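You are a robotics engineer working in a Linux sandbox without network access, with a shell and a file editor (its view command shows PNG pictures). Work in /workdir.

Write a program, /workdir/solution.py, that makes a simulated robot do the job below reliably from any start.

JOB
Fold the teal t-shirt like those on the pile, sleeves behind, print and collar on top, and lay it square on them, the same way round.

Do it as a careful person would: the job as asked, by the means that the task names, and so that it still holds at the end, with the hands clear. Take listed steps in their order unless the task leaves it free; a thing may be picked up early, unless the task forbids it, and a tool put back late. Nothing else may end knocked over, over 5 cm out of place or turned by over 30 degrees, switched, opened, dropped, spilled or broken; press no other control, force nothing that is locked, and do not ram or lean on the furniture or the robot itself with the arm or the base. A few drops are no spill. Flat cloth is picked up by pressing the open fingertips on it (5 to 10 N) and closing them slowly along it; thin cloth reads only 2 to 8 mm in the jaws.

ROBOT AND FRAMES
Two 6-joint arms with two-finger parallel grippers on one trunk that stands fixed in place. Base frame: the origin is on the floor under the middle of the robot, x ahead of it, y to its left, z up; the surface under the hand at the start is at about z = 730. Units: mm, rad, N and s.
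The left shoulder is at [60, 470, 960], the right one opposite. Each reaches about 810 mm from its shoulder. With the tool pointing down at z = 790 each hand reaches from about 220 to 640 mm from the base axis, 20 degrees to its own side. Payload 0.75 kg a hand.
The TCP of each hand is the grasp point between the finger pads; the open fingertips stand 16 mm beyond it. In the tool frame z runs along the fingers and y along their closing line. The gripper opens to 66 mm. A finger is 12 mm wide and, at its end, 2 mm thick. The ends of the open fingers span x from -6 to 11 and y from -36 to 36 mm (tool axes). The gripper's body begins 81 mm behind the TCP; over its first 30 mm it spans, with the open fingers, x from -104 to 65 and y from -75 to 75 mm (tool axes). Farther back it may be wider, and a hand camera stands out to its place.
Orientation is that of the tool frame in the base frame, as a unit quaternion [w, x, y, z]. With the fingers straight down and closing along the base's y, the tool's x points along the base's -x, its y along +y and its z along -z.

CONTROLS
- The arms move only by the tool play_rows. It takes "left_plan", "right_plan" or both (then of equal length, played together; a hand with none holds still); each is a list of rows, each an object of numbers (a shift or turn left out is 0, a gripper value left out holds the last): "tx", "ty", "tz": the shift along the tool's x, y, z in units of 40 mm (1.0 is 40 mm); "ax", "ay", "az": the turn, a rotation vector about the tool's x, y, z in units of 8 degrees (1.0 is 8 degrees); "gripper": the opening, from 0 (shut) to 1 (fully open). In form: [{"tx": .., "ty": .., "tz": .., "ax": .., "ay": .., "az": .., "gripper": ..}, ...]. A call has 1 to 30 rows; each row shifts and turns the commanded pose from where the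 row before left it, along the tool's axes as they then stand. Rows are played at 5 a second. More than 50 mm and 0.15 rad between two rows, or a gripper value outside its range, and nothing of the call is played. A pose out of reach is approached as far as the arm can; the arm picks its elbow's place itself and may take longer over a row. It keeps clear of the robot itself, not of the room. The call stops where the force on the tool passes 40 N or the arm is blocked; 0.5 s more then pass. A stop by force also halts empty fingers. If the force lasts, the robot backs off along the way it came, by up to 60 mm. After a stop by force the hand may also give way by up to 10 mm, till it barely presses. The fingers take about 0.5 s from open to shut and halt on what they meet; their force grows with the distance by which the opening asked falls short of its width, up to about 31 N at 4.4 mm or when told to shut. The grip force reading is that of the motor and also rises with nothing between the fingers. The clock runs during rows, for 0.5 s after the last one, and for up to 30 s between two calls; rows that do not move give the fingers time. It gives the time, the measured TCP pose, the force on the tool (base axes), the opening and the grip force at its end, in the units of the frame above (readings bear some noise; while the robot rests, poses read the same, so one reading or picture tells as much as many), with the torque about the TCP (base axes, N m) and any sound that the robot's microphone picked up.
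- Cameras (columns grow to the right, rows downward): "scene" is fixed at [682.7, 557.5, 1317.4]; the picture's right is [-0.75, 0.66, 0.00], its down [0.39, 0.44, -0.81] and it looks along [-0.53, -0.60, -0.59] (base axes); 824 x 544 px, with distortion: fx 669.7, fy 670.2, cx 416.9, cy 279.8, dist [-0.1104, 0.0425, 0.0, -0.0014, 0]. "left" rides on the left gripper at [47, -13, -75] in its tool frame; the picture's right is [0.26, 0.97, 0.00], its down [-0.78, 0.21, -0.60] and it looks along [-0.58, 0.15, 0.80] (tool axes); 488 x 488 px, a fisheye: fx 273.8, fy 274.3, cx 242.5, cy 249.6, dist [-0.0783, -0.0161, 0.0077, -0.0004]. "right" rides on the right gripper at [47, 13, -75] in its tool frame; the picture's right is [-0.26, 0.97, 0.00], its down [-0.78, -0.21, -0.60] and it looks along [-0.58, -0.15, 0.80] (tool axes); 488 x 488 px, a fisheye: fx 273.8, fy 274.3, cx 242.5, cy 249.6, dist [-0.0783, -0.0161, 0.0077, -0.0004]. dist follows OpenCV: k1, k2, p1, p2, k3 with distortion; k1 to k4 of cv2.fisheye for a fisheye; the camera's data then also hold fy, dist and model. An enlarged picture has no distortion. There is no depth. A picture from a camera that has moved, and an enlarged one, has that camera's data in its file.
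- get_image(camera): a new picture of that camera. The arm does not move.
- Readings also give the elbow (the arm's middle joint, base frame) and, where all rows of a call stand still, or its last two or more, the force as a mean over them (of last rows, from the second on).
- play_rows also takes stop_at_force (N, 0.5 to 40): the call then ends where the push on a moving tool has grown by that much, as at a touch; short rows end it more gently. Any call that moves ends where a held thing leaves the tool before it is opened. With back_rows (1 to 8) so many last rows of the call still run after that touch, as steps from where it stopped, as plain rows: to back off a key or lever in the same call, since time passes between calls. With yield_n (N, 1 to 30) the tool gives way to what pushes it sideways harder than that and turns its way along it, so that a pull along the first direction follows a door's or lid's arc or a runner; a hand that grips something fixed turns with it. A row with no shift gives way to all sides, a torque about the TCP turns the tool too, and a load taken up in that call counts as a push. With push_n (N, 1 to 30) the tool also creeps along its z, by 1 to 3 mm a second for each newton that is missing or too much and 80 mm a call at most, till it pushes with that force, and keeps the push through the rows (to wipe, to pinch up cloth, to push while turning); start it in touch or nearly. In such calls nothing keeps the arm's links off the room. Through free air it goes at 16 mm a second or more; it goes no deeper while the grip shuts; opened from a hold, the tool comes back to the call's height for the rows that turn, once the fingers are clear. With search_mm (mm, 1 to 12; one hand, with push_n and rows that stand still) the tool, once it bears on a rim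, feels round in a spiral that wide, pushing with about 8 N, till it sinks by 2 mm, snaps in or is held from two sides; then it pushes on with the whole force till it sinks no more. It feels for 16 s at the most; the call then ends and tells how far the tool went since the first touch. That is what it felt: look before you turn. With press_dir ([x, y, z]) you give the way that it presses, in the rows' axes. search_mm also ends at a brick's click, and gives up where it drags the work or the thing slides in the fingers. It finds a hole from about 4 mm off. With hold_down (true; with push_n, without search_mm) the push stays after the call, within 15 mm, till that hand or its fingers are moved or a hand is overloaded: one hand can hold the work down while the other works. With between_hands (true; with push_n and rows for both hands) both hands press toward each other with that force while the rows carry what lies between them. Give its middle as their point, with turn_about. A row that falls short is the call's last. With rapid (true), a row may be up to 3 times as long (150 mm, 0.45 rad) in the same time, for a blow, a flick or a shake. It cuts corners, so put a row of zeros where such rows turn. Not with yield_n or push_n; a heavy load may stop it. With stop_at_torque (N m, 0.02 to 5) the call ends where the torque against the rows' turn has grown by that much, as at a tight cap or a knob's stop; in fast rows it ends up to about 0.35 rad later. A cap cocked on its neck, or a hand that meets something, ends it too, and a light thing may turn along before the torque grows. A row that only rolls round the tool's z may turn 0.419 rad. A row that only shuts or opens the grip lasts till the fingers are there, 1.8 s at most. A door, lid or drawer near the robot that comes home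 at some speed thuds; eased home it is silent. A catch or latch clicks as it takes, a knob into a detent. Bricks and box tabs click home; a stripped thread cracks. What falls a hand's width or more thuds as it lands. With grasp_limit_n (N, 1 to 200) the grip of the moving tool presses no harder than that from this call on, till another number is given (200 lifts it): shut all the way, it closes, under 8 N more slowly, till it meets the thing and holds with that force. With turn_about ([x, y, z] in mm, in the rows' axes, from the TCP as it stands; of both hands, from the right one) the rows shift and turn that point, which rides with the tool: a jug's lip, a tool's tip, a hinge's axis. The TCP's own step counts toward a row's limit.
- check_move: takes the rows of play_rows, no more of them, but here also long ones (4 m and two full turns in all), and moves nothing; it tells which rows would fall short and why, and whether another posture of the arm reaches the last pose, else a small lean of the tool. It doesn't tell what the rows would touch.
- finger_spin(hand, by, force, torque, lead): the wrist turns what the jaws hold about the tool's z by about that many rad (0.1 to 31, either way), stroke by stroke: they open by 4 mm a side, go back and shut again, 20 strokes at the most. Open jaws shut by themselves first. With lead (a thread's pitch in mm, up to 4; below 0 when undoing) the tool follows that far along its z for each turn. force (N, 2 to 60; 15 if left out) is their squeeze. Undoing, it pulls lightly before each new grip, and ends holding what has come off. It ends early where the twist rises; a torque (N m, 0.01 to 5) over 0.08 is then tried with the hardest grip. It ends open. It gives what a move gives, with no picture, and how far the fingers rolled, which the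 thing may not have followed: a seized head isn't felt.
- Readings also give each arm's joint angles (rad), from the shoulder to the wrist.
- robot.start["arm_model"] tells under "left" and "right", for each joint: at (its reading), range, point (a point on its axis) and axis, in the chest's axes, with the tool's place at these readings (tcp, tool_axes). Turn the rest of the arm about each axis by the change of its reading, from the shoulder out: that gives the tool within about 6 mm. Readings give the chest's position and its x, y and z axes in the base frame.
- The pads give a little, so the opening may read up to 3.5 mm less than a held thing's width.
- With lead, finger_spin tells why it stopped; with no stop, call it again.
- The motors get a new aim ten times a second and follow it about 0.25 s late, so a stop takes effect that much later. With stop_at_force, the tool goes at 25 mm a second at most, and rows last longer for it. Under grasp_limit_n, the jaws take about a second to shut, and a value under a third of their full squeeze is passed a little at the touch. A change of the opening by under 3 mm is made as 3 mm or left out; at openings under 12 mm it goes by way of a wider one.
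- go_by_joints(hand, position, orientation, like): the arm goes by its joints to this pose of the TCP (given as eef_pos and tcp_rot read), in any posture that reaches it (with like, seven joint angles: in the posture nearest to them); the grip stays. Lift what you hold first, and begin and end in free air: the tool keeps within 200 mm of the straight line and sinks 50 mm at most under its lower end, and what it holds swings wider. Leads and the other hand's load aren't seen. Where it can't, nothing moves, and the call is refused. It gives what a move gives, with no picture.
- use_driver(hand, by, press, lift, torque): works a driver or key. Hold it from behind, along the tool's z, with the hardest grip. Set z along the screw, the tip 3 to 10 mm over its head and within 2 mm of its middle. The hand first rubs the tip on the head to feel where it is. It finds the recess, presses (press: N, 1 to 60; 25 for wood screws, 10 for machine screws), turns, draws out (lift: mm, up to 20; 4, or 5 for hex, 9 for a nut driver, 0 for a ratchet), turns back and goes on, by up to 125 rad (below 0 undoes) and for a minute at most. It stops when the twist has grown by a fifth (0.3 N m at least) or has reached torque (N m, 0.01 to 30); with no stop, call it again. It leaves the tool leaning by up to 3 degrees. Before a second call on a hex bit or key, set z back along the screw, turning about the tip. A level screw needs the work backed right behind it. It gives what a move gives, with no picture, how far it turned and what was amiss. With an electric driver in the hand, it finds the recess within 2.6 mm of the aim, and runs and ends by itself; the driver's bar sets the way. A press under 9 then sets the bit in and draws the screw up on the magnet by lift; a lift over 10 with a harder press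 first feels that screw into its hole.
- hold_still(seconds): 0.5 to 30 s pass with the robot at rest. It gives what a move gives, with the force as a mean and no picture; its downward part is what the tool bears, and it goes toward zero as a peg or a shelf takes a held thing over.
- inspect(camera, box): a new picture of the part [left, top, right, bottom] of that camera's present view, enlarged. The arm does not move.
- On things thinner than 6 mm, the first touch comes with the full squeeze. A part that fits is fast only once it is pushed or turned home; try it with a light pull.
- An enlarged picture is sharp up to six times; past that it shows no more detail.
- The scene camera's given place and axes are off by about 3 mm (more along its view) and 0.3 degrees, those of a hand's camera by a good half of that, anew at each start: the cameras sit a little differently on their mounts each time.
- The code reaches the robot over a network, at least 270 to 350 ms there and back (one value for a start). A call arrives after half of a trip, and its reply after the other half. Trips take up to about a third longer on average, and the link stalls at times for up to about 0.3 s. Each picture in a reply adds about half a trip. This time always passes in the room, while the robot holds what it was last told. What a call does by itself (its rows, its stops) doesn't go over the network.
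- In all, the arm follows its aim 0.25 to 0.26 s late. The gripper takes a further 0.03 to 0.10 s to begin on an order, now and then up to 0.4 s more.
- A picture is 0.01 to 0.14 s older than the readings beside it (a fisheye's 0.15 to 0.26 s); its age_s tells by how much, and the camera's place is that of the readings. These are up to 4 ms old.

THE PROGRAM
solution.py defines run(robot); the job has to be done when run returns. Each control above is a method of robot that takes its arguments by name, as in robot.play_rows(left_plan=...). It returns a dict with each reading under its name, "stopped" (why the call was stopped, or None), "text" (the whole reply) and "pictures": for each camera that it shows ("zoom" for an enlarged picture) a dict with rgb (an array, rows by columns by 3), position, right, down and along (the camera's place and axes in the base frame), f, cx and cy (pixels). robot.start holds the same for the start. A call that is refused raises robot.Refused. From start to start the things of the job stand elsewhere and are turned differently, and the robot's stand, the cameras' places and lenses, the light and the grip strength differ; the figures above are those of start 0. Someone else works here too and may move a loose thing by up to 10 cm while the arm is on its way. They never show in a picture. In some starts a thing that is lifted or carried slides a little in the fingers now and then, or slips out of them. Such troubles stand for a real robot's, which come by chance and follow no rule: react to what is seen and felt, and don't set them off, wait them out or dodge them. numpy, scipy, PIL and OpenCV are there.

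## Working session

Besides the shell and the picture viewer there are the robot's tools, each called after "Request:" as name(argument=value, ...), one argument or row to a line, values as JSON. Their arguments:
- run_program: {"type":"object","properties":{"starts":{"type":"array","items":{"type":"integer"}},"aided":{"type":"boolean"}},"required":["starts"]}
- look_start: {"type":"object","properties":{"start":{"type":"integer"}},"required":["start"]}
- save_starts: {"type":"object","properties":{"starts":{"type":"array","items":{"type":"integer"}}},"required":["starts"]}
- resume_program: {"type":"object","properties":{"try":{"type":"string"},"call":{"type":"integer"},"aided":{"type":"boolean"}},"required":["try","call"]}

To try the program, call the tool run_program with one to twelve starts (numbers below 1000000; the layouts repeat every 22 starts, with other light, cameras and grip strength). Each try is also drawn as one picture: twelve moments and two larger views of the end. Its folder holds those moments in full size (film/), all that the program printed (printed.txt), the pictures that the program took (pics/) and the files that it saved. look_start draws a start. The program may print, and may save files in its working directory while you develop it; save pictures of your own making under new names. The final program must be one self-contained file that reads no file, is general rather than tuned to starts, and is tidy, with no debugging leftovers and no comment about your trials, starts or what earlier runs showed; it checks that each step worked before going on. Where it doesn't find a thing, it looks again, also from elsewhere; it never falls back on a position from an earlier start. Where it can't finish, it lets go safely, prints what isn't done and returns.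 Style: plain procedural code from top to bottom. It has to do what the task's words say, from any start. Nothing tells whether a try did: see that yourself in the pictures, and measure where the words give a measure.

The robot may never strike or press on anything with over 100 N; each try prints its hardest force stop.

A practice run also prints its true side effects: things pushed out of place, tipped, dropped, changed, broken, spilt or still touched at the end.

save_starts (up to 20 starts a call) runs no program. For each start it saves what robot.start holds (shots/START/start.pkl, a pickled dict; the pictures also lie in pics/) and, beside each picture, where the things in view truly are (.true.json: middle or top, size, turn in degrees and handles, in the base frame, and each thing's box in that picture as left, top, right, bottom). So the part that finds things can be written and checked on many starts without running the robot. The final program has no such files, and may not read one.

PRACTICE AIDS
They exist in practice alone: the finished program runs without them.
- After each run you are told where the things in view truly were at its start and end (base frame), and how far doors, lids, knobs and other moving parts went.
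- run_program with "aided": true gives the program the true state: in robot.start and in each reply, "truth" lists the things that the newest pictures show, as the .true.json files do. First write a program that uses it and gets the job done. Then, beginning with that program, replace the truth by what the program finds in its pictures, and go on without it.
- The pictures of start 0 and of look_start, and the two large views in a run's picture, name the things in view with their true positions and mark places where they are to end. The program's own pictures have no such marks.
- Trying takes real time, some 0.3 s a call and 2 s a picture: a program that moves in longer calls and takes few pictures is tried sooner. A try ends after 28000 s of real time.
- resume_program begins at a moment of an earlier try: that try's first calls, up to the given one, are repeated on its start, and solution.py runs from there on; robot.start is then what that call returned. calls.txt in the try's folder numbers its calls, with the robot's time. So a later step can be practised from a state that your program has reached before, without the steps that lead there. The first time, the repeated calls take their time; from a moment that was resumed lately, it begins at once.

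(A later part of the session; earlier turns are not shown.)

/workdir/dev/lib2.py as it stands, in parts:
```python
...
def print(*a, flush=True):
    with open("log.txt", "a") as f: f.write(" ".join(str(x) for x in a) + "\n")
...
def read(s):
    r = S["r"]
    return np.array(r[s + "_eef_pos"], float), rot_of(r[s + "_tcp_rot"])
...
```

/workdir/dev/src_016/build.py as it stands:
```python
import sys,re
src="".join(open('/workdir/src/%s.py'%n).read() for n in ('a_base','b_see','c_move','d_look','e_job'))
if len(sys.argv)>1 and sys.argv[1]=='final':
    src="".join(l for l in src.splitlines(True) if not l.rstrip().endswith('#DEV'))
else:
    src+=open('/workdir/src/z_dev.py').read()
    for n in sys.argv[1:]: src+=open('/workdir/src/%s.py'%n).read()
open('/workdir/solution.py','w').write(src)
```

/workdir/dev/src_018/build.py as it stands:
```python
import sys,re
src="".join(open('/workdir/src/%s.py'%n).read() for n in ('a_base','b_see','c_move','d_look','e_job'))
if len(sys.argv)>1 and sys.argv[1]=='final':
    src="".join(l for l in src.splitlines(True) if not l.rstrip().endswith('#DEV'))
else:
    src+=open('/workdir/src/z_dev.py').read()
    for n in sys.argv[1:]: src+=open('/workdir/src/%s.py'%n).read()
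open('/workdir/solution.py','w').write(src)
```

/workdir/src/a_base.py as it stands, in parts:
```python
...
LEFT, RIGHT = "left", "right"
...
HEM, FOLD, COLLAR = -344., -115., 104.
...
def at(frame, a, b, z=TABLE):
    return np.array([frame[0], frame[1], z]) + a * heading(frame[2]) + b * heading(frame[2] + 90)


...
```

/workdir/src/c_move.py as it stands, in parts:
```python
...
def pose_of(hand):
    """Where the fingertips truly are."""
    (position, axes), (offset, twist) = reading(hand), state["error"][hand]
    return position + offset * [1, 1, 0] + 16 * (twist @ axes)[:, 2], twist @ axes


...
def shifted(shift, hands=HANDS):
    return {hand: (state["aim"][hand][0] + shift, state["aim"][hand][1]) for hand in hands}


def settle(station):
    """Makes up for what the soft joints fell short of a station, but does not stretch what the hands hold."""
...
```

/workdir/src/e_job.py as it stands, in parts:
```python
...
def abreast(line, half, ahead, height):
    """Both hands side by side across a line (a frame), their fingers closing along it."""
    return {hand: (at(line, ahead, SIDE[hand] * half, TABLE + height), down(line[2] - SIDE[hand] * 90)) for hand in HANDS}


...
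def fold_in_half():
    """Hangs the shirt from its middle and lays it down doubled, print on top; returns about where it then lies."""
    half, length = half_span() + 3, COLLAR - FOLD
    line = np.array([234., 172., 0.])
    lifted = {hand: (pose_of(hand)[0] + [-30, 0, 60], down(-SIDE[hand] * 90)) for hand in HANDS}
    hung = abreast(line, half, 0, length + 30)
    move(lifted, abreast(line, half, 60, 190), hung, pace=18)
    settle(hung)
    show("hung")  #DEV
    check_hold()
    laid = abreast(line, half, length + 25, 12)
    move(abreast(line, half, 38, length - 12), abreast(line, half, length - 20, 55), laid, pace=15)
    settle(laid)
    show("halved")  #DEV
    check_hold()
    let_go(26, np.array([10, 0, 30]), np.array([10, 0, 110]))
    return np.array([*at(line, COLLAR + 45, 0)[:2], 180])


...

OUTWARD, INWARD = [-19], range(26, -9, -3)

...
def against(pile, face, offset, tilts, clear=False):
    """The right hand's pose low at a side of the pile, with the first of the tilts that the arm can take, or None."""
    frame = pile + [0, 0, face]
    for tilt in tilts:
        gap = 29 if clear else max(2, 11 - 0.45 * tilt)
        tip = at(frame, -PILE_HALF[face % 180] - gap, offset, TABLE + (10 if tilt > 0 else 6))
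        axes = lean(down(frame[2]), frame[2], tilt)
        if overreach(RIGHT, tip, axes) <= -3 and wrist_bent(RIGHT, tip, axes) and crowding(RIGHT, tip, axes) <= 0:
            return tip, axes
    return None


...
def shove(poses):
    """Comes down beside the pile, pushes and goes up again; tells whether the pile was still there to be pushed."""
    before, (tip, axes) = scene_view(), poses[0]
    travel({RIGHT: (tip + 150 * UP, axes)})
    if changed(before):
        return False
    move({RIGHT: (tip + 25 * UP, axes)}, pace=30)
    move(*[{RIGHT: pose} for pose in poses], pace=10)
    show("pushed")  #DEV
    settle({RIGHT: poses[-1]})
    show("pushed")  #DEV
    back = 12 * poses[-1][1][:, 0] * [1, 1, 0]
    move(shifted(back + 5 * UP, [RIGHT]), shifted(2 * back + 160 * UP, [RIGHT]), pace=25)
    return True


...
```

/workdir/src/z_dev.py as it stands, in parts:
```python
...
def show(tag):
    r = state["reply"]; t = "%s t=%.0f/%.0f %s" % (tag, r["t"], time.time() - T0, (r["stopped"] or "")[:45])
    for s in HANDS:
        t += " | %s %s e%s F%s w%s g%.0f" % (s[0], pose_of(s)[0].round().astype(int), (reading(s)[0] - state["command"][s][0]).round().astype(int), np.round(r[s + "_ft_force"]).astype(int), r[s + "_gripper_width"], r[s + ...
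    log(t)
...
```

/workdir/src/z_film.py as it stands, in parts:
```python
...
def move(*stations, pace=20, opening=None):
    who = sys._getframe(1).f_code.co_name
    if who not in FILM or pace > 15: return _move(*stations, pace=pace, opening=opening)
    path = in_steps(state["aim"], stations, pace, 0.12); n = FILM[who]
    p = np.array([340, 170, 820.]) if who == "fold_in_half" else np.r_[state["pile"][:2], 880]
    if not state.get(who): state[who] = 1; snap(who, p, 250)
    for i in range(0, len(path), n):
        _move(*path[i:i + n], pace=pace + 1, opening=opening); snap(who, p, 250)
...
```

```bash
cd /workdir/runs; for d in 019_*; do echo == $d; grep -E "^(push|stroke|pushed|return|endpile|STOP|SHORT|pile)" $d/log.txt | sed -E 's/\| l [^|]*\|/|/; s/array//g; s/ +/ /g; s/ t=[0-9/]+//; s/w6[0-9.]+ g[0-9]+//' | cut -c1-130; done
```

```text
== 019_start66
pile [ 444.8 -308.1 1.2] [([ 444., -310., 2.]), ([ 455., -317., -1.])]
push [ 90. 140. 24. -11.2] [ 397.8 -176.3 -10. ] -4
pushed | r [ 403 -294 742] e[0 0 6] F[-12 -10 4] 
pushed | r [ 403 -294 741] e[ 0 0 11] F[-13 -11 16] 
pile [ 387.5 -177.7 -2.6] [([ 391., -181., -2.]), ([ 407., -204., -4.])]
push [90. 10. 0. -2.4] [ 388.2 -167.7 -5. ] -4
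pushed | r [ 329 -279 741] e[ 1 -2 5] F[ -9 -11 6] 
pushed | r [ 329 -278 740] e[ 3 -2 9] F[-5 -8 14] 
pile [ 390.1 -164.1 -5.5] [([ 395., -167., -5.]), ([ 409., -193., -7.])]
pile [ 390.4 -164.1 -5.5] [([ 395., -167., -5.]), ([ 409., -193., -7.])]
pile [ 396.9 -171.1 -0.9] [([ 395., -167., -5.]), ([ 409., -193., -7.])]
return [ 390.4 -164.1 -5.5] [ 450.8 -308.1 1.2] 156.6
stroke [-90. 150. 6. 18.] 41.1 [17, 23, 26, 26, 26, 26]
pushed | r [ 355 -224 738] e[-4 1 -2] F[ 9 12 -8] 
pushed | r [ 357 -228 738] e[-7 -2 -4] F[ 0 0 -8] 
pile [ 428. -316.8 16.2] [([ 417., -309., 12.]), ([ 434., -302., 11.])]
return [ 419.8 -312. 11.7] [ 450.8 -308.1 1.2] 36.5
stroke [ 0. 30. 0. -7.2] 6.0 [2, 5, 5, 5, 8, 8]
pushed | r [ 321 -268 749] e[-3 -1 9] F[-12 -11 9] 
STOP stopped in row 1 (right hand): the force on the tool passed its limit at 40 N (the readings are from after the stop); the com
pushed stopped in row 1 (right hand): the force on t | r [ 322 -268 749] e[0 0 0] F[2 3 7] 
pile [ 457. -316.3 9.3] [([ 446., -307., 5.]), ([ 445., -301., 9.])]
return [ 449.4 -310.6 4.7] [ 450.8 -308.1 1.2] 6.9
endpile [([ 446., -307., 5.]), ([ 445., -301., 9.])]
== 019_start68
pile [ 310.8 -303.3 5. ] [([ 310., -302., 5.]), ([ 324., -307., 2.])]
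push [ 90. 140. -18. -11.2] [ 355.5 -170.6 -6.2] -5
pushed | r [ 297 -281 740] e[ 1 -2 4] F[ -8 -11 7] 
pushed | r [ 298 -281 740] e[ 3 -4 8] F[ -9 -15 18] 
pile [ 350.4 -168.5 -5.2] [([ 349., -170., -6.]), ([ 354., -195., -6.])]
pile [ 350.5 -168.3 -5.3] [([ 349., -170., -6.]), ([ 354., -195., -6.])]
pile [ 352.5 -184.7 -8.4] [([ 349., -168., -6.]), ([ 354., -195., -6.])]
return [ 350.5 -168.3 -5.3] [ 327.8 -303.3 5. ] 138.1
stroke [-90. 140. -6. 5.6] 9.3 [17, 23, 26, 26, 26, 26]
pushed | r [ 328 -210 735] e[-3 -1 -5] F[ 9 13 -5] 
pushed | r [ 328 -213 735] e[ -5 -3 -10] F[ 3 5 -8] 
pile [ 334.8 -324.9 -4.6] [([ 331., -304., -4.]), ([ 343., -311., -4.])]
return [ 331.7 -308.7 -1.5] [ 327.8 -303.3 5. ] 13.5
endpile [([ 331., -304., -4.]), ([ 343., -311., -4.])]
== 019_start69
pile [ 485.6 -364.5 -6.4] [([ 484., -367., -7.]), ([ 493., -382., -10.])]
push [180. 90. 0. 3.6] [ 395.9 -357.3 -2.8] 186
pushed | r [ 535 -352 736] e[4 4 0] F[16 3 -1] 
pushed | r [ 530 -352 736] e[3 7 0] F[15 5 -1] 
pile [ 387.1 -357. -3.9] [([ 387., -359., -5.]), ([ 401., -372., -7.])]
push [ 90. 200. 0. 0.] [ 400.8 -157.5 -3.9] -7
pushed | r [ 396 -272 744] e[ 3 -1 8] F[ -9 -11 8] 
pushed | r [ 396 -271 744] e[ 6 0 16] F[-5 -7 22] 
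pile [ 401.9 -146.9 -4.1] [([ 398., -148., -5.]), ([ 412., -176., -6.])]
pile [ 402.1 -147. -4.2] [([ 398., -148., -5.]), ([ 412., -176., -6.])]
pile [ 408.1 -155.5 0. ] [([ 397., -145., -7.]), ([ 412., -176., -6.])]
SHORT right hand : row 8 (row 8: joint 5 at its end (1 is at the shoulder); short by 1.0 mm and 0.07 rad) | r [ 375 -162 1006] e[-
return [ 402.1 -147. -4.2] [ 491.6 -364.5 -6.4] 235.3
stroke [-90. 90. 0. 18.] 156.2 [8, 14, 23, 26, 26, 26]
SHORT right hand : row 1 (row 1: joint 5 at its end (1 is at the shoulder); short by 4.0 mm and 0.087 rad) | r [ 374 -162 1006] e[
pushed | r [ 345 -153 739] e[ 0 0 -1] F[ 7 14 0] 
pushed | r [ 345 -153 739] e[ 0 -1 -1] F[ 5 8 -1] 
pile [ 420.8 -238.4 24. ] [([ 407., -224., 16.]), ([ 422., -220., 13.])]
return [ 411.9 -233.1 19.7] [ 491.6 -364.5 -6.4] 160.7
stroke [-90. 150. 0. -15.] 54.2 [26, 26, 26, 26, 26, 26]
pushed | r [ 456 -281 739] e[-1 1 -1] F[11 12 -1] 
pushed | r [ 456 -281 739] e[-1 1 -3] F[10 12 -3] 
pile [ 445.5 -384.8 8.8] [([ 441., -370., 1.]), ([ 455., -372., 0.])]
return [ 438.3 -377.4 4.5] [ 491.6 -364.5 -6.4] 58.3
stroke [ 0. 50. 6. -10.] 8.9 [5, 8, 8, 11, 17, 20]
pushed | r [ 374 -333 746] e[-1 -2 6] F[-10 -7 10] 
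pushed | r [ 377 -332 746] e[ 1 -2 13] F[-20 -10 29] 
pile [ 479. -384.7 -0.5] [([ 475., -369., -7.]), ([ 475., -376., -5.])]
return [ 473.1 -376.3 -4.7] [ 491.6 -364.5 -6.4] 22.1
stroke [ 0. 20. 6. -0.8] 11.6 [8, 11, 11, 11, 14, 14]
pushed | r [ 374 -370 746] e[ 0 -2 6] F[-12 -4 10] 
pushed | r [ 376 -369 746] e[ 3 -3 12] F[-19 -8 27] 
pile [ 487.3 -385.3 -2. ] [([ 483., -370., -9.]), ([ 483., -377., -6.])]
return [ 481.5 -376.6 -6.3] [ 491.6 -364.5 -6.4] 15.7
endpile [([ 483., -370., -9.]), ([ 483., -377., -6.])]
== 019_start74
pile [ 502. -344.3 -27.7] [([ 506., -344., -29.]), ([ 510., -351., -31.])]
push [180. 120. 0. 19.2] [ 387.9 -307.1 -8.5] 123
pushed | r [ 533 -295 740] e[ 7 -1 4] F[16 4 2] 
pushed | r [ 529 -293 740] e[10 -1 8] F[18 4 4] 
pile [ 375.3 -295. -13.9] [([ 380., -294., -15.]), ([ 402., -311., -17.])]
push [ 90. 120. 6. 4.8] [ 386.8 -175.5 -9.1] -6
pushed | r [ 390 -293 744] e[ 3 -1 8] F[-12 -11 8] 
pushed | r [ 391 -292 744] e[ 7 -2 16] F[-7 -9 23] 
pile [ 390.4 -172.7 -10.5] [([ 394., -173., -11.]), ([ 415., -204., -13.])]
pile [ 390.5 -172.6 -10.5] [([ 394., -173., -11.]), ([ 415., -204., -13.])]
pile [ 390.5 -179.1 -12. ] [([ 394., -170., -12.]), ([ 415., -204., -13.])]
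return [ 390.5 -172.6 -10.5] [ 508. -344.3 -27.7] 210.3
stroke [-90. 90. 0. 18.] 158.2 [14, 20, 26, 26, 26, 26]
pushed | r [ 332 -169 737] e[-1 3 -3] F[ 8 16 -9] 
pushed | r [ 334 -173 739] e[-1 2 -4] F[ 8 16 -8] 
pile [ 391.3 -267.9 9.1] [([ 393., -254., 8.]), ([ 421., -251., 5.])]
return [ 388.9 -261.9 10.6] [ 508. -344.3 -27.7] 160.3
stroke [-90. 60. 0. -6.] 127.4 [26, 26, 26, 26, 26, 26]
pushed | r [ 408 -218 736] e[-2 5 -4] F[11 14 -6] 
pushed | r [ 409 -223 739] e[-3 5 -6] F[11 14 -8] 
pile [ 396.4 -328.2 3.1] [([ 401., -313., 2.]), ([ 428., -314., 0.])]
return [ 394.6 -322. 4.6] [ 508. -344.3 -27.7] 129.2
stroke [ 0. 120. 0. -28.8] 8.1 [-7, 5, 20, 26, 26, 26]
pushed | r [ 431 -240 757] e[ 4 8 17] F[-8 -7 14] 
pushed | r [ 439 -239 758] e[15 17 35] F[ 2 5 27] 
pile [ 506. -354. -22.4] [([ 512., -337., -24.]), ([ 452., -319., -3.])]
return [ 507.1 -347.6 -20.9] [ 508. -344.3 -27.7] 12.6
endpile [([ 512., -337., -24.]), ([ 452., -319., -3.])]
== 019_start76
pile [ 466.7 -322.4 18.8] [([ 468., -322., 19.]), ([ 481., -323., 16.])]
push [ 90. 170. 24. -27.2] [ 383.7 -174. -8.4] -7
pushed | r [ 377 -286 740] e[1 3 4] F[-9 -9 4] 
pushed | r [ 377 -285 740] e[3 6 8] F[ 2 2 10] 
pile [ 389.3 -167.1 -8. ] [([ 391., -167., -8.]), ([ 401., -194., -9.])]
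pile [ 389.2 -167.4 -8.1] [([ 391., -167., -8.]), ([ 401., -194., -9.])]
pile [ 402.4 -168.9 -5.5] [([ 392., -165., -12.]), ([ 401., -192., -12.])]
return [ 389.2 -167.4 -8.1] [ 472.7 -322.4 18.8] 182.6
stroke [-90. 108. 0. 21.6] 92.0 [14, 20, 26, 26, 26, 26]
pushed | r [ 330 -182 735] e[-1 9 -5] F[ 7 16 -4] 
pushed | r [ 330 -195 737] e[-2 5 -8] F[ 7 13 -8] 
pile [ 419.5 -267.5 24.5] [([ 406., -266., 17.]), ([ 417., -263., 14.])]
return [ 407.3 -272.8 21.9] [ 472.7 -322.4 18.8] 82.3
stroke [-90. 80. 6. 3.2] 34.7 [26, 26, 26, 26, 26, 26]
pushed | r [ 389 -257 734] e[ 0 6 -6] F[ 8 11 -4] 
pushed | r [ 388 -263 737] e[-1 5 -9] F[ 8 11 -8] 
pile [ 454.5 -336. 30.8] [([ 440., -336., 24.]), ([ 450., -337., 22.])]
return [ 442.9 -342.5 28.2] [ 472.7 -322.4 18.8] 39.7
stroke [ 0. 40. 6. -9.6] 5.1 [2, 5, 5, 5, 8, 8]
pushed | r [ 349 -319 742] e[0 6 2] F[-10 -6 4] 
pushed | r [ 351 -323 741] e[2 9 3] F[-2 -1 7] 
pile [ 490.6 -324.6 22.2] [([ 476., -322., 16.]), ([ 477., -323., 17.])]
return [ 478.2 -329.3 19.6] [ 472.7 -322.4 18.8] 9.0
endpile [([ 476., -322., 16.]), ([ 477., -323., 17.])]
== 019_start83
pile [ 502.4 -319.6 0.3] [([ 504., -320., 1.]), ([ 515., -328., -2.])]
push [180. 110. 0. -4.4] [ 392.4 -316. -4.1] 142
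pushed | r [ 528 -332 734] e[ 2 2 -2] F[17 4 -2] 
pushed | r [ 524 -333 734] e[ 0 3 -4] F[16 5 -3] 
pile [ 377.4 -319.5 -0.8] [([ 379., -322., 0.]), ([ 403., -330., -3.])]
push [ 90. 150. 0. -6.] [ 387.4 -169.8 -6.8] -6
pushed | r [ 365 -284 741] e[ 0 -2 5] F[-10 -10 5] 
pushed | r [ 366 -283 740] e[ 0 -2 9] F[-14 -14 17] 
pile [ 381.5 -161.8 -3.9] [([ 384., -163., -4.]), ([ 408., -189., -6.])]
pile [ 381.6 -161.8 -3.9] [([ 384., -163., -4.]), ([ 408., -189., -6.])]
pile [ 392.5 -164.4 -6.3] [([ 384., -158., -5.]), ([ 408., -189., -6.])]
return [ 381.6 -161.8 -3.9] [ 508.4 -319.6 0.3] 202.6
stroke [-90. 108. 0. 10.8] 134.1 [14, 20, 26, 26, 26, 26]
pushed | r [ 347 -177 733] e[-5 -1 -7] F[ 9 14 -8] 
pushed | r [ 349 -179 735] e[ -7 -4 -12] F[-3 -2 -8] 
pile [ 398.8 -271.2 6.2] [([ 387., -260., 7.]), ([ 415., -256., 5.])]
return [ 387.7 -271. 8.6] [ 508.4 -319.6 0.3] 131.0
stroke [-90. 90. 6. 10.8] 102.7 [26, 26, 26, 26, 26, 26]
pushed | r [ 349 -273 735] e[-4 3 -5] F[ 8 12 -9] 
pushed | r [ 351 -277 739] e[-5 2 -6] F[ 9 12 -9] 
pile [ 427. -357.9 19.2] [([ 411., -347., 20.]), ([ 437., -340., 18.])]
return [ 416.1 -360.2 21.5] [ 508.4 -319.6 0.3] 107.8
stroke [ 0. 100. 6. -20.] 11.1 [2, 2, 5, 8, 11, 14]
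pushed | r [ 384 -303 742] e[-7 0 2] F[-9 -6 6] 
pushed | r [ 391 -301 741] e[-6 2 3] F[-12 -6 5] 
pile [ 529.5 -332.8 2.9] [([ 513., -318., 3.]), ([ 516., -319., 6.])]
return [ 518.3 -332. 5.3] [ 508.4 -319.6 0.3] 18.3
endpile [([ 513., -318., 3.]), ([ 516., -319., 6.])]
== 019_start84
pile [ 414.6 -382.7 12.2] [([ 417., -379., 12.]), ([ 430., -378., 9.])]
push [ 90. 220. 6. -17.6] [ 378.6 -165.7 -5.4] -9
pushed | r [ 363 -282 742] e[ 2 -3 6] F[ -8 -13 8] 
pushed | r [ 364 -281 742] e[ 5 -5 11] F[-10 -18 20] 
pile [ 383.9 -163.9 -7.2] [([ 386., -165., -8.]), ([ 392., -189., -7.])]
pile [ 383.9 -163.8 -7.2] [([ 386., -165., -8.]), ([ 392., -189., -7.])]
pile [ 383.8 -163.4 -7.2] [([ 386., -165., -8.]), ([ 392., -189., -7.])]
pile [ 395.6 -173.7 -2.5] [([ 386., -165., -8.]), ([ 392., -189., -7.])]
return [ 383.8 -163.4 -7.2] [ 420.6 -382.7 12.2] 225.1
stroke [-90. 132. 6. 10.6] 93.2 [11, 20, 26, 26, 26, 26]
pushed | r [ 356 -200 737] e[-4 0 -3] F[ 9 15 -9] 
pushed | r [ 359 -203 737] e[-6 -3 -6] F[-2 -2 -6] 
pile [ 387.9 -306.9 4.3] [([ 380., -290., -2.]), ([ 390., -294., -1.])]
return [ 374.9 -298. -0.5] [ 420.6 -382.7 12.2] 98.9
stroke [-90. 90. 6. 18.] 25.1 [26, 26, 26, 26, 26, 26]
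pushed | r [ 317 -307 740] e[-2 2 0] F[ 5 12 -8] 
pushed | r [ 319 -309 740] e[-1 1 0] F[ 6 10 -9] 
pile [ 410.7 -398.3 24.7] [([ 398., -378., 20.]), ([ 409., -379., 21.])]
return [ 395.5 -394.5 19.9] [ 420.6 -382.7 12.2] 31.0
endpile [([ 398., -378., 20.]), ([ 409., -379., 21.])]
== 019_start87
pile [ 532.1 -347.4 -6.5] [([ 532., -352., -7.]), ([ 541., -367., -10.])]
pile [ 531.9 -347.9 -6.5] [([ 532., -352., -7.]), ([ 541., -367., -10.])]
push [180. 140. 0. 0.] [ 392.8 -332. -6.5] 152
pushed | r [ 530 -345 736] e[4 2 0] F[18 3 -4] 
pushed | r [ 526 -345 735] e[ 3 4 -1] F[17 5 -1] 
pile [ 371.7 -333. -6.7] [([ 372., -335., -8.]), ([ 399., -353., -9.])]
push [ 90. 170. 0. 0.] [ 391.7 -164.2 -6.7] -10
pushed | r [ 378 -277 741] e[0 0 5] F[-11 -13 9] 
pushed | r [ 378 -277 740] e[0 1 9] F[ -9 -10 18] 
pile [ 397.6 -158. -7.6] [([ 396., -161., -9.]), ([ 424., -194., -10.])]
pile [ 397.5 -158. -7.7] [([ 396., -161., -9.]), ([ 424., -194., -10.])]
pile [ 391.1 -165.5 -16.8] [([ 396., -161., -9.]), ([ 424., -194., -10.])]
return [ 397.5 -158. -7.7] [ 537.9 -347.9 -6.5] 236.1
stroke [-90. 90. 0. 18.] 173.3 [11, 17, 26, 26, 26, 26]
SHORT right hand : row 1 (row 1: joint 5 at its end (1 is at the shoulder); short by 4.0 mm and 0.052 rad) | r [ 366 -165 995] e[-
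SHORT right hand : row 2 (row 2: joint 5 at its end (1 is at the shoulder); short by 3.0 mm and 0.035 rad) | r [ 368 -164 995] e[-
pushed | r [ 341 -159 736] e[ 0 1 -4] F[ 7 13 2] 
pushed | r [ 341 -162 737] e[ 1 0 -7] F[ 8 16 -2] 
pile [ 397.9 -256.9 6.3] [([ 399., -243., 13.]), ([ 430., -238., 7.])]
return [ 400.9 -247.5 15.4] [ 537.9 -347.9 -6.5] 174.3
stroke [-90. 90. 0. -9.] 122.8 [26, 26, 26, 26, 26, 26]
pushed | r [ 431 -234 736] e[ 3 4 -4] F[12 13 -1] 
pushed | r [ 426 -239 737] e[ 0 2 -7] F[12 13 -2] 
pile [ 411.5 -348.4 -3.3] [([ 418., -334., 5.]), ([ 448., -331., 3.])]
return [ 416. -339.7 5.8] [ 537.9 -347.9 -6.5] 124.2
stroke [ 0. 120. -6. -9.6] 5.9 [5, 5, 8, 11, 14, 20]
pushed | r [ 420 -313 740] e[-1 1 0] F[-10 -4 9] 
pushed | r [ 421 -313 740] e[-1 2 0] F[-11 -5 6] 
pile [ 533.1 -347.2 -9.7] [([ 537., -333., 0.]), ([ 536., -333., 0.])]
return [ 538.5 -339. -0.6] [ 537.9 -347.9 -6.5] 13.9
endpile [([ 537., -333., 0.]), ([ 536., -333., 0.])]
```

```bash
cd /workdir/src; cp -r /workdir/src /workdir/dev/src_020; python3 - <<'E'
import re
s=open('e_job.py').read()
s=s.replace('''    line = np.array([234., 172., 0.])
''','''    line = np.array([218., 172., 0.])
''')
s=s.replace('''    laid = abreast(line, half, length + 25, 12)
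    move(abreast(line, half, 38, length - 12), abreast(line, half, length - 20, 55), laid, pace=15)
''','''    laid = abreast(line, half, 282, 12)
    move(*[abreast(line, half, *point) for point in ((6, 188), (115, 176), (205, 135), (262, 58))], laid, pace=15)
''')
s=s.replace("at(line, COLLAR + 45, 0)","at(line, 165, 0)")
s=s.replace("gap = 29 if clear else max(2, 11 - 0.45 * tilt)","gap = max(29, 39 - tilt) if clear and tilt > -10 else 29 if clear else max(2, 11 - 0.45 * tilt)")
s=s.replace("OUTWARD, INWARD = [-19], range(26, -9, -3)","OUTWARD, INWARD = [-19], range(26, -2, -3)")
s=s.replace('''    move(*[{RIGHT: pose} for pose in poses], pace=10)
    show("pushed")  #DEV
    settle({RIGHT: poses[-1]})
''','''    move({RIGHT: poses[0]}, pace=10)
    show("down")  #DEV
    move(*[{RIGHT: pose} for pose in poses[1:]], pace=10)
    show("pushed")  #DEV
    move(shifted((poses[-1][0] - pose_of(RIGHT)[0]) * [1, 1, 0], [RIGHT]))
''')
open('e_job.py','w').write(s)
E
python3 build.py; cat ../dev/plan.py; cd ../dev; time python3 plan.py 0 1
```

```text
import sys,time,os
os.chdir('/tmp')
exec(open('/workdir/solution.py').read())
L=[(444,-310,2),(386,-346,15),(310,-302,5),(484,-367,-7),(479,-287,2),(332,-309,-14),(320,-328,7),(404,-375,8),(506,-344,-29),(436,-325,12),(468,-322,19),(501,-345,2),(384,-312,-25),(436,-301,15),(411,-331,21),(395,-294,-10),(359,-337,32),(504,-320,1),(417,-379,12),(434,-321,16),(347,-303,16),(532,-352,-7)]
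rng=np.random.default_rng(int(sys.argv[1])); N=float(sys.argv[2])
sh=np.array([380,172,179.]); a,b=within(sh,np.moveaxis(GRID,-1,0)); cloth=GRID[(a>-115)&(a<104)&(np.abs(b)<np.where(np.abs(a-20)<50,208,167))][::5]
def noisy(p,push,out):
    f,l,s,sp=push
    q=slid(p,(f,l+N*(rng.normal(8 if out else 0,7)),s+N*rng.normal(0,4),sp+N*rng.normal(0,3)))
    return q
for i,h in enumerate(L):
    if len(sys.argv)>3 and str(i) not in sys.argv[3:]: continue
    state['error']={x:(np.zeros(3),turn(N*np.radians(rng.normal(0,2,3)))) for x in HANDS}
    home=np.array(h,float); p=home.copy(); t=''; t0=time.time()
    for _ in range(6):
        push=None if strain(p)<10 and p[0]<435 else push_nearer(p,cloth)
        if push is None: break
        p=noisy(p,push,1); t+=' %s'%(tuple(round(x) for x in push),)
    t+=' -> %s s%d |'%(p.round().astype(int),strain(p))
    hh=home+[max(6,205-min(at(home,-115,b)[0] for b in(-95,95))),0,0]
    for _ in range(8):
        push=way_back(p,hh,3)[1] if miss(p,hh)>20 else None; tilts=INWARD
        if push is None: break
        if push[1]>170: push=push*[1,.6,1,.6]
        tl=min(round(np.degrees(np.arcsin(-q[1][2,0]))) for q in stroke(p,push,tilts)[1:])
        p=noisy(p,push,0); t+=' %s t%d'%(tuple(round(x) for x in push),tl)
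    print(i,h,t.replace(', ',','),(p-home).round().astype(int),'cpu %.0f'%(time.time()-t0),flush=True)
0 (444, -310, 2)  (90,160,24,-6) -> [ 368 -150   -7] s-17 | (-90,170,6,27) t20 (-90,30,6,-7) t26 (0,60,0,6) t2 [12 -2 13] cpu 1
1 (386, -346, 15)  (90,180,0,-22) -> [ 374 -152   -9] s-28 | (-90,120,0,14) t14 (-90,80,6,10) t26 [ 2 10  0] cpu 1
2 (310, -302, 5)  (90,140,-18,-11) -> [ 368 -154   -2] s-10 | (-90,150,-6,0) t20 (180,30,-6,5) t26 [ 19 -14   5] cpu 1
3 (484, -367, -7)  (180,90,0,4) (90,200,6,0) -> [ 402 -150   -4] s-14 | (-90,60,0,12) t20 (-90,150,0,-15) t26 (0,70,-6,-6) t5 [15  7  1] cpu 3
4 (479, -287, 2)  (180,90,0,-7) (90,110,6,-4) -> [ 370 -166   -6] s-13 | (-90,150,6,36) t26 (0,90,0,-9) t5 (-90,20,0,-5) t23 [ 10 -13  18] cpu 1
5 (332, -309, -14)  (90,150,-12,6) -> [ 405 -168  -12] s-15 | (-90,150,0,0) t14 (180,40,6,-3) t26 [14  8  4] cpu 1
6 (320, -328, 7)  (90,160,-18,-13) -> [ 370 -167   -5] s-10 | (-90,160,-6,6) t26 [25 -2 -2] cpu 1
7 (404, -375, 8)  (90,200,6,-16) -> [ 389 -178  -10] s-6 | (-90,120,6,10) t20 (-90,90,6,11) t26 [-6  5  1] cpu 1
8 (506, -344, -29)  (180,120,0,24) (90,160,6,0) -> [ 385 -151   -3] s-15 | (-90,90,0,18) t20 (-90,130,6,0) t26 (0,100,6,-24) t2 [ 10 -15  15] cpu 2
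9 (436, -325, 12)  (90,160,12,-19) -> [ 394 -180   -8] s2 | (-90,150,6,24) t23 [-12   2   9] cpu 1
10 (468, -322, 19)  (90,170,24,-27) -> [ 369 -174   -7] s-8 | (-90,108,6,26) t26 (-90,70,6,14) t26 (0,70,6,-8) t2 [ 6 -5  2] cpu 2
11 (501, -345, 2)  (180,110,0,-9) (90,140,12,0) -> [ 387 -165  -12] s-21 | (-90,126,6,25) t23 (-90,120,0,24) t26 (0,90,0,-9) t2 [ 17 -28  25] cpu 2
12 (384, -312, -25)  (90,140,12,17) -> [ 375 -163  -11] s-24 | (-90,60,0,12) t23 (-90,90,6,-22) t26 [-22  -5   4] cpu 1
13 (436, -301, 15)  (90,140,18,-22) -> [ 368 -159   -8] s-20 | (-90,150,6,36) t26 (0,60,0,0) t-1 (-90,30,-6,-7) t26 [7 5 3] cpu 1
14 (411, -331, 21)  (90,170,6,-27) -> [ 349 -168   -6] s2 | (-90,170,6,34) t26 (180,20,6,-5) t14 [5 8 2] cpu 1
15 (395, -294, -10)  (90,130,12,5) -> [ 365 -165   -7] s-16 | (-90,130,6,5) t20 [-36   2   7] cpu 0
16 (359, -337, 32)  (90,160,-12,-38) -> [ 347 -150   -9] s0 | (-90,114,-6,23) t23 (-90,90,0,9) t26 [ -4  -5 -13] cpu 1
17 (504, -320, 1)  (180,110,0,-4) (90,140,6,0) -> [ 384 -162  -10] s-21 | (-90,126,0,25) t20 (-90,80,6,0) t26 (0,80,6,-16) t5 [ 5 -8  2] cpu 2
18 (417, -379, 12)  (90,200,6,-24) -> [ 404 -172  -12] s-10 | (-90,126,6,15) t26 (-90,80,6,10) t26 [  2 -10   3] cpu 1
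19 (434, -321, 16)  (90,170,18,-20) -> [ 375 -157   -3] s-14 | (-90,170,6,27) t26 [-10  -6   9] cpu 1
20 (347, -303, 16)  (90,130,-12,-21) -> [ 360 -167   -6] s-8 | (-90,130,-6,21) t23 [4 4 3] cpu 0
21 (532, -352, -7)  (180,140,0,0) (90,160,12,0) -> [ 379 -154  -12] s-34 | (-90,90,0,18) t17 (-90,150,0,30) t26 (0,140,6,-34) t2 [13  5  9] cpu 3
real	0m27.088s
user	0m26.299s
sys	0m0.178s
```

```bash
cd /workdir/dev; nproc; for s in 1 2 3 4 5 6; do python3 plan.py $s 1 > /tmp/plan$s.txt & done; wait; cat /tmp/plan?.txt | python3 -c "
import sys,re,numpy as np
for l in sys.stdin:
    v=np.array(re.findall(r'\[([^\]]*)\]',l)[-1].split(),float)
    if np.hypot(*v[:2])>30 or abs(v[2])>18: print(l.strip())
"
```

```text
2
0 (444, -310, 2)  (90,160,24,-6) -> [ 373 -162   -3] s-9 | (-90,160,6,19) t26 [-34 -10  16] cpu 3
4 (479, -287, 2)  (180,90,0,-7) (90,120,6,0) -> [ 372 -170   -5] s-7 | (-90,108,0,22) t26 [-103    3   10] cpu 3
8 (506, -344, -29)  (180,120,0,24) (90,150,6,0) -> [ 377 -176  -11] s-12 | (-90,108,0,22) t20 (-90,120,0,12) t26 (0,120,6,-29) t5 [ 21 -21  21] cpu 8
0 (444, -310, 2)  (90,160,24,-6) -> [ 371 -161   -4] s-11 | (-90,160,6,19) t26 [-32  -2  13] cpu 3
19 (434, -321, 16)  (90,170,18,-20) -> [ 343 -164   -9] s2 | (-90,108,6,26) t20 (-90,80,6,10) t26 (0,60,0,6) t5 [ 5  2 19] cpu 4
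21 (532, -352, -7)  (180,140,0,0) (90,160,12,0) -> [ 359 -164   -8] s-10 | (-90,126,0,25) t23 (-90,150,0,30) t26 (0,140,6,-34) t2 [14 11 21] cpu 6
4 (479, -287, 2)  (180,90,0,-7) (90,110,0,0) -> [ 368 -165   -4] s-10 | (-90,108,0,22) t26 (-90,90,0,9) t26 (0,90,6,-22) t2 [ 26 -24   9] cpu 5
8 (506, -344, -29)  (180,120,0,24) (90,120,12,0) -> [ 378 -163   -9] s-20 | (-90,150,0,30) t23 (-90,70,6,-17) t26 [-93 -27  34] cpu 5
9 (436, -325, 12)  (90,160,12,-19) -> [ 383 -167   -5] s-6 | (-90,170,6,27) t26 [-30 -22  13] cpu 3
8 (506, -344, -29)  (180,120,0,24) (90,120,12,5) -> [ 385 -169  -11] s-18 | (-90,150,0,30) t20 (-90,60,6,-14) t26 (0,90,6,-18) t2 [  5 -41  14] cpu 6
3 (484, -367, -7)  (180,90,0,4) (90,170,6,-14) -> [ 355 -178  -11] s-11 | (-90,132,6,26) t26 (-90,120,0,24) t26 (0,80,6,-19) t2 [25 -3 26] cpu 5
19 (434, -321, 16)  (90,170,18,-20) -> [ 351 -155   -3] s4 | (-90,150,0,30) t26 (-90,30,6,-6) t26 [-33 -10   3] cpu 3
0 (444, -310, 2)  (90,160,24,-6) -> [ 360 -159   -4] s-4 | (-90,170,6,27) t26 [-39 -17  18] cpu 3
3 (484, -367, -7)  (180,90,0,4) (90,180,6,-7) -> [ 386 -170   -6] s-5 | (-90,90,0,18) t26 (-90,120,0,0) t26 [-85  -9  18] cpu 7
9 (436, -325, 12)  (90,160,12,-19) -> [ 384 -170   -5] s-3 | (-90,160,6,26) t26 [-36  -3   4] cpu 3
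19 (434, -321, 16)  (90,170,18,-20) -> [ 342 -158   -6] s8 | (-90,114,6,23) t23 (-90,80,6,6) t26 [-50 -21   8] cpu 4
21 (532, -352, -7)  (180,140,0,0) (90,180,12,0) -> [ 411 -147   -3] s-12 | (-90,60,0,12) t20 (-90,60,0,-6) t26 (0,140,-6,-22) t20 [ 26  57 -15] cpu 14
```

Request:
run_program(
  starts=[88,91,96,99,102,106,109,104],
  aided=true,
)

```text
start 88: the program ran to its end; ended at 321 s after 186 calls; force stops 0; side effects: none; picture: runs/021_start88/film.png
truly, at the start (base frame, mm): teal t-shirt middle [442.0, 136.0, 732.0], its own corners (two of the hem, then the upper outer ends) [[184.0, 13.0, 732.0], [244.0, 341.0, 732.0], [600.0, 364.0, 733.0], [510.0, -133.0, 733.0]], the middle of its top edge [642.0, 100.0, 732.0], 100% lying open; folded teal t-shirt middle [444.0, -310.0, 761.0], turned -88.0 degrees; folded teal t-shirt middle [455.0, -317.0, 740.0], turned -91.0 degrees
truly, at the end (base frame, mm): teal t-shirt middle [430.0, -308.0, 784.0], its own corners (two of the hem, then the upper outer ends) [[527.0, -271.0, 773.0], [497.0, -294.0, 773.0], [464.0, -311.0, 773.0], [452.0, -330.0, 793.0]], the middle of its top edge [547.0, -310.0, 774.0], 29% lying open; folded teal t-shirt middle [451.0, -308.0, 761.0], turned -89.0 degrees; folded teal t-shirt middle [451.0, -303.0, 740.0], turned -87.0 degrees; mixing dish middle [372.0, -750.0, 928.0], turned 0.0 degrees

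start 91: the program ran to its end; ended at 373 s after 213 calls; force stops 0; side effects: none; picture: runs/021_start91/film.png
truly, at the start (base frame, mm): teal t-shirt middle [459.0, 137.0, 732.0], its own corners (two of the hem, then the upper outer ends) [[206.0, 5.0, 732.0], [254.0, 335.0, 732.0], [609.0, 371.0, 733.0], [537.0, -129.0, 733.0]], the middle of its top edge [660.0, 108.0, 732.0], 100% lying open
truly, at the end (base frame, mm): teal t-shirt middle [468.0, -350.0, 785.0], its own corners (two of the hem, then the upper outer ends) [[560.0, -318.0, 773.0], [539.0, -370.0, 773.0], [516.0, -349.0, 776.0], [498.0, -378.0, 789.0]], the middle of its top edge [581.0, -360.0, 773.0], 28% lying open; folded teal t-shirt middle [479.0, -349.0, 761.0], turned -94.0 degrees; folded teal t-shirt middle [482.0, -355.0, 740.0], turned -95.0 degrees

start 96: the program ran to its end; ended at 383 s after 209 calls; force stops 0; side effects: tee pile was pushed out of place; picture: runs/021_start96/film.png
truly, at the start (base frame, mm): teal t-shirt middle [465.0, 134.0, 732.0], its own corners (two of the hem, then the upper outer ends) [[277.0, -80.0, 732.0], [202.0, 244.0, 732.0], [520.0, 406.0, 733.0], [634.0, -85.0, 733.0]], the middle of its top edge [662.0, 180.0, 732.0], 100% lying open; folded teal t-shirt middle [506.0, -344.0, 761.0], turned -119.0 degrees
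truly, at the end (base frame, mm): teal t-shirt middle [423.0, -380.0, 782.0], its own corners (two of the hem, then the upper outer ends) [[500.0, -337.0, 773.0], [526.0, -380.0, 773.0], [470.0, -354.0, 774.0], [443.0, -397.0, 780.0]], the middle of its top edge [531.0, -357.0, 774.0], 30% lying open; folded teal t-shirt middle [416.0, -382.0, 761.0], turned -81.0 degrees; folded teal t-shirt middle [430.0, -376.0, 740.0], turned -82.0 degrees; mixing dish middle [372.0, -750.0, 928.0], turned 0.0 degrees; spray bottle middle [642.0, -700.0, 1045.0], turned 0.0 degrees
truly, parts that move: top sink counter drawer slides from 0 (shut) to 475 (open) mm: 0 at the start, 0 to 0 on the way, 0 at the end; second sink counter drawer slides from 0 (shut) to 475 (open) mm: 0 at the start, 0 to 0 on the way, 0 at the end
Not done: the pile is not back in its place - no push takes it any nearer

start 99: the program ran to its end; ended at 342 s after 190 calls; force stops 0; side effects: none; picture: runs/021_start99/film.png
truly, at the start (base frame, mm): teal t-shirt middle [501.0, 135.0, 732.0], its own corners (two of the hem, then the upper outer ends) [[248.0, 4.0, 732.0], [296.0, 334.0, 732.0], [652.0, 368.0, 733.0], [577.0, -131.0, 732.0]], the middle of its top edge [702.0, 105.0, 732.0], 100% lying open
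truly, at the end (base frame, mm): teal t-shirt middle [493.0, -352.0, 786.0], its own corners (two of the hem, then the upper outer ends) [[579.0, -319.0, 773.0], [535.0, -309.0, 773.0], [538.0, -350.0, 772.0], [555.0, -381.0, 782.0]], the middle of its top edge [613.0, -360.0, 773.0], 28% lying open; folded teal t-shirt middle [508.0, -348.0, 761.0], turned -86.0 degrees; folded teal t-shirt middle [510.0, -350.0, 740.0], turned -83.0 degrees

start 102: the program ran to its end; ended at 324 s after 185 calls; force stops 0; side effects: none; picture: runs/021_start102/film.png
truly, at the start (base frame, mm): teal t-shirt middle [450.0, 186.0, 732.0], its own corners (two of the hem, then the upper outer ends) [[246.0, -14.0, 732.0], [196.0, 315.0, 732.0], [525.0, 453.0, 733.0], [602.0, -46.0, 733.0]], the middle of its top edge [651.0, 217.0, 732.0], 100% lying open; folded teal t-shirt middle [411.0, -331.0, 761.0], turned -69.0 degrees; folded teal t-shirt middle [424.0, -333.0, 740.0], turned -71.0 degrees
truly, at the end (base frame, mm): teal t-shirt middle [406.0, -325.0, 784.0], its own corners (two of the hem, then the upper outer ends) [[481.0, -274.0, 779.0], [429.0, -273.0, 773.0], [455.0, -317.0, 773.0], [453.0, -333.0, 794.0]], the middle of its top edge [521.0, -293.0, 776.0], 31% lying open; folded teal t-shirt middle [415.0, -322.0, 761.0], turned -71.0 degrees; folded teal t-shirt middle [428.0, -319.0, 740.0], turned -73.0 degrees; mixing dish middle [372.0, -750.0, 928.0], turned 0.0 degrees
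truly, parts that move: top sink counter drawer slides from 0 (shut) to 475 (open) mm: 0 at the start, 0 to 0 on the way, 0 at the end; second sink counter drawer slides from 0 (shut) to 475 (open) mm: 0 at the start, 0 to 0 on the way, 0 at the end

start 106: the program ran to its end; ended at 305 s after 167 calls; force stops 0; side effects: none; picture: runs/021_start106/film.png
truly, at the start (base frame, mm): teal t-shirt middle [481.0, 158.0, 732.0], its own corners (two of the hem, then the upper outer ends) [[254.0, -14.0, 732.0], [245.0, 319.0, 732.0], [589.0, 413.0, 733.0], [603.0, -91.0, 733.0]], the middle of its top edge [684.0, 163.0, 732.0], 100% lying open
truly, at the end (base frame, mm): teal t-shirt middle [423.0, -384.0, 785.0], its own corners (two of the hem, then the upper outer ends) [[496.0, -317.0, 773.0], [514.0, -358.0, 774.0], [489.0, -368.0, 775.0], [451.0, -395.0, 791.0]], the middle of its top edge [528.0, -360.0, 777.0], 27% lying open; folded teal t-shirt middle [421.0, -386.0, 761.0], turned -72.0 degrees; folded teal t-shirt middle [430.0, -380.0, 740.0], turned -71.0 degrees; mixing dish middle [372.0, -750.0, 928.0], turned 0.0 degrees
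truly, parts that move: spray bottle trigger turns from 0 (shut) to 20 (open) degrees: -0 at the start, -0 to -0 on the way, -0 at the end; top sink counter drawer slides from 0 (shut) to 475 (open) mm: 0 at the start, 0 to 0 on the way, 0 at the end; second sink counter drawer slides from 0 (shut) to 475 (open) mm: 0 at the start, 0 to 0 on the way, 0 at the end

start 109: the program ran to its end; ended at 361 s after 198 calls; force stops 0; side effects: none; picture: runs/021_start109/film.png
truly, at the start (base frame, mm): teal t-shirt middle [498.0, 131.0, 732.0], its own corners (two of the hem, then the upper outer ends) [[273.0, -43.0, 732.0], [261.0, 290.0, 732.0], [604.0, 387.0, 733.0], [622.0, -117.0, 733.0]], the middle of its top edge [701.0, 138.0, 732.0], 100% lying open
truly, at the end (base frame, mm): teal t-shirt middle [536.0, -335.0, 784.0], its own corners (two of the hem, then the upper outer ends) [[628.0, -306.0, 773.0], [590.0, -339.0, 773.0], [568.0, -350.0, 775.0], [561.0, -361.0, 789.0]], the middle of its top edge [657.0, -350.0, 771.0], 29% lying open; folded teal t-shirt middle [541.0, -334.0, 761.0], turned -95.0 degrees; folded teal t-shirt middle [543.0, -335.0, 740.0], turned -95.0 degrees; mixing dish middle [422.0, -750.0, 928.0], turned 0.0 degrees
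truly, parts that move: second sink counter drawer slides from 0 (shut) to 475 (open) mm: 0 at the start, 0 to 0 on the way, 0 at the end

start 104: the program ran to its end; ended at 340 s after 190 calls; force stops 0; side effects: none; picture: runs/021_start104/film.png
truly, at the start (base frame, mm): teal t-shirt middle [458.0, 129.0, 732.0], its own corners (two of the hem, then the upper outer ends) [[192.0, 26.0, 732.0], [275.0, 348.0, 732.0], [632.0, 345.0, 733.0], [506.0, -144.0, 733.0]], the middle of its top edge [654.0, 79.0, 732.0], 100% lying open; folded teal t-shirt middle [359.0, -337.0, 761.0], turned -58.0 degrees; folded teal t-shirt middle [371.0, -342.0, 740.0], turned -61.0 degrees
truly, at the end (base frame, mm): teal t-shirt middle [370.0, -326.0, 782.0], its own corners (two of the hem, then the upper outer ends) [[415.0, -258.0, 773.0], [462.0, -281.0, 773.0], [410.0, -312.0, 772.0], [390.0, -331.0, 787.0]], the middle of its top edge [467.0, -264.0, 777.0], 31% lying open; folded teal t-shirt middle [377.0, -322.0, 761.0], turned -56.0 degrees; folded teal t-shirt middle [382.0, -321.0, 740.0], turned -61.0 degrees; mixing dish middle [372.0, -750.0, 928.0], turned 0.0 degrees
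```

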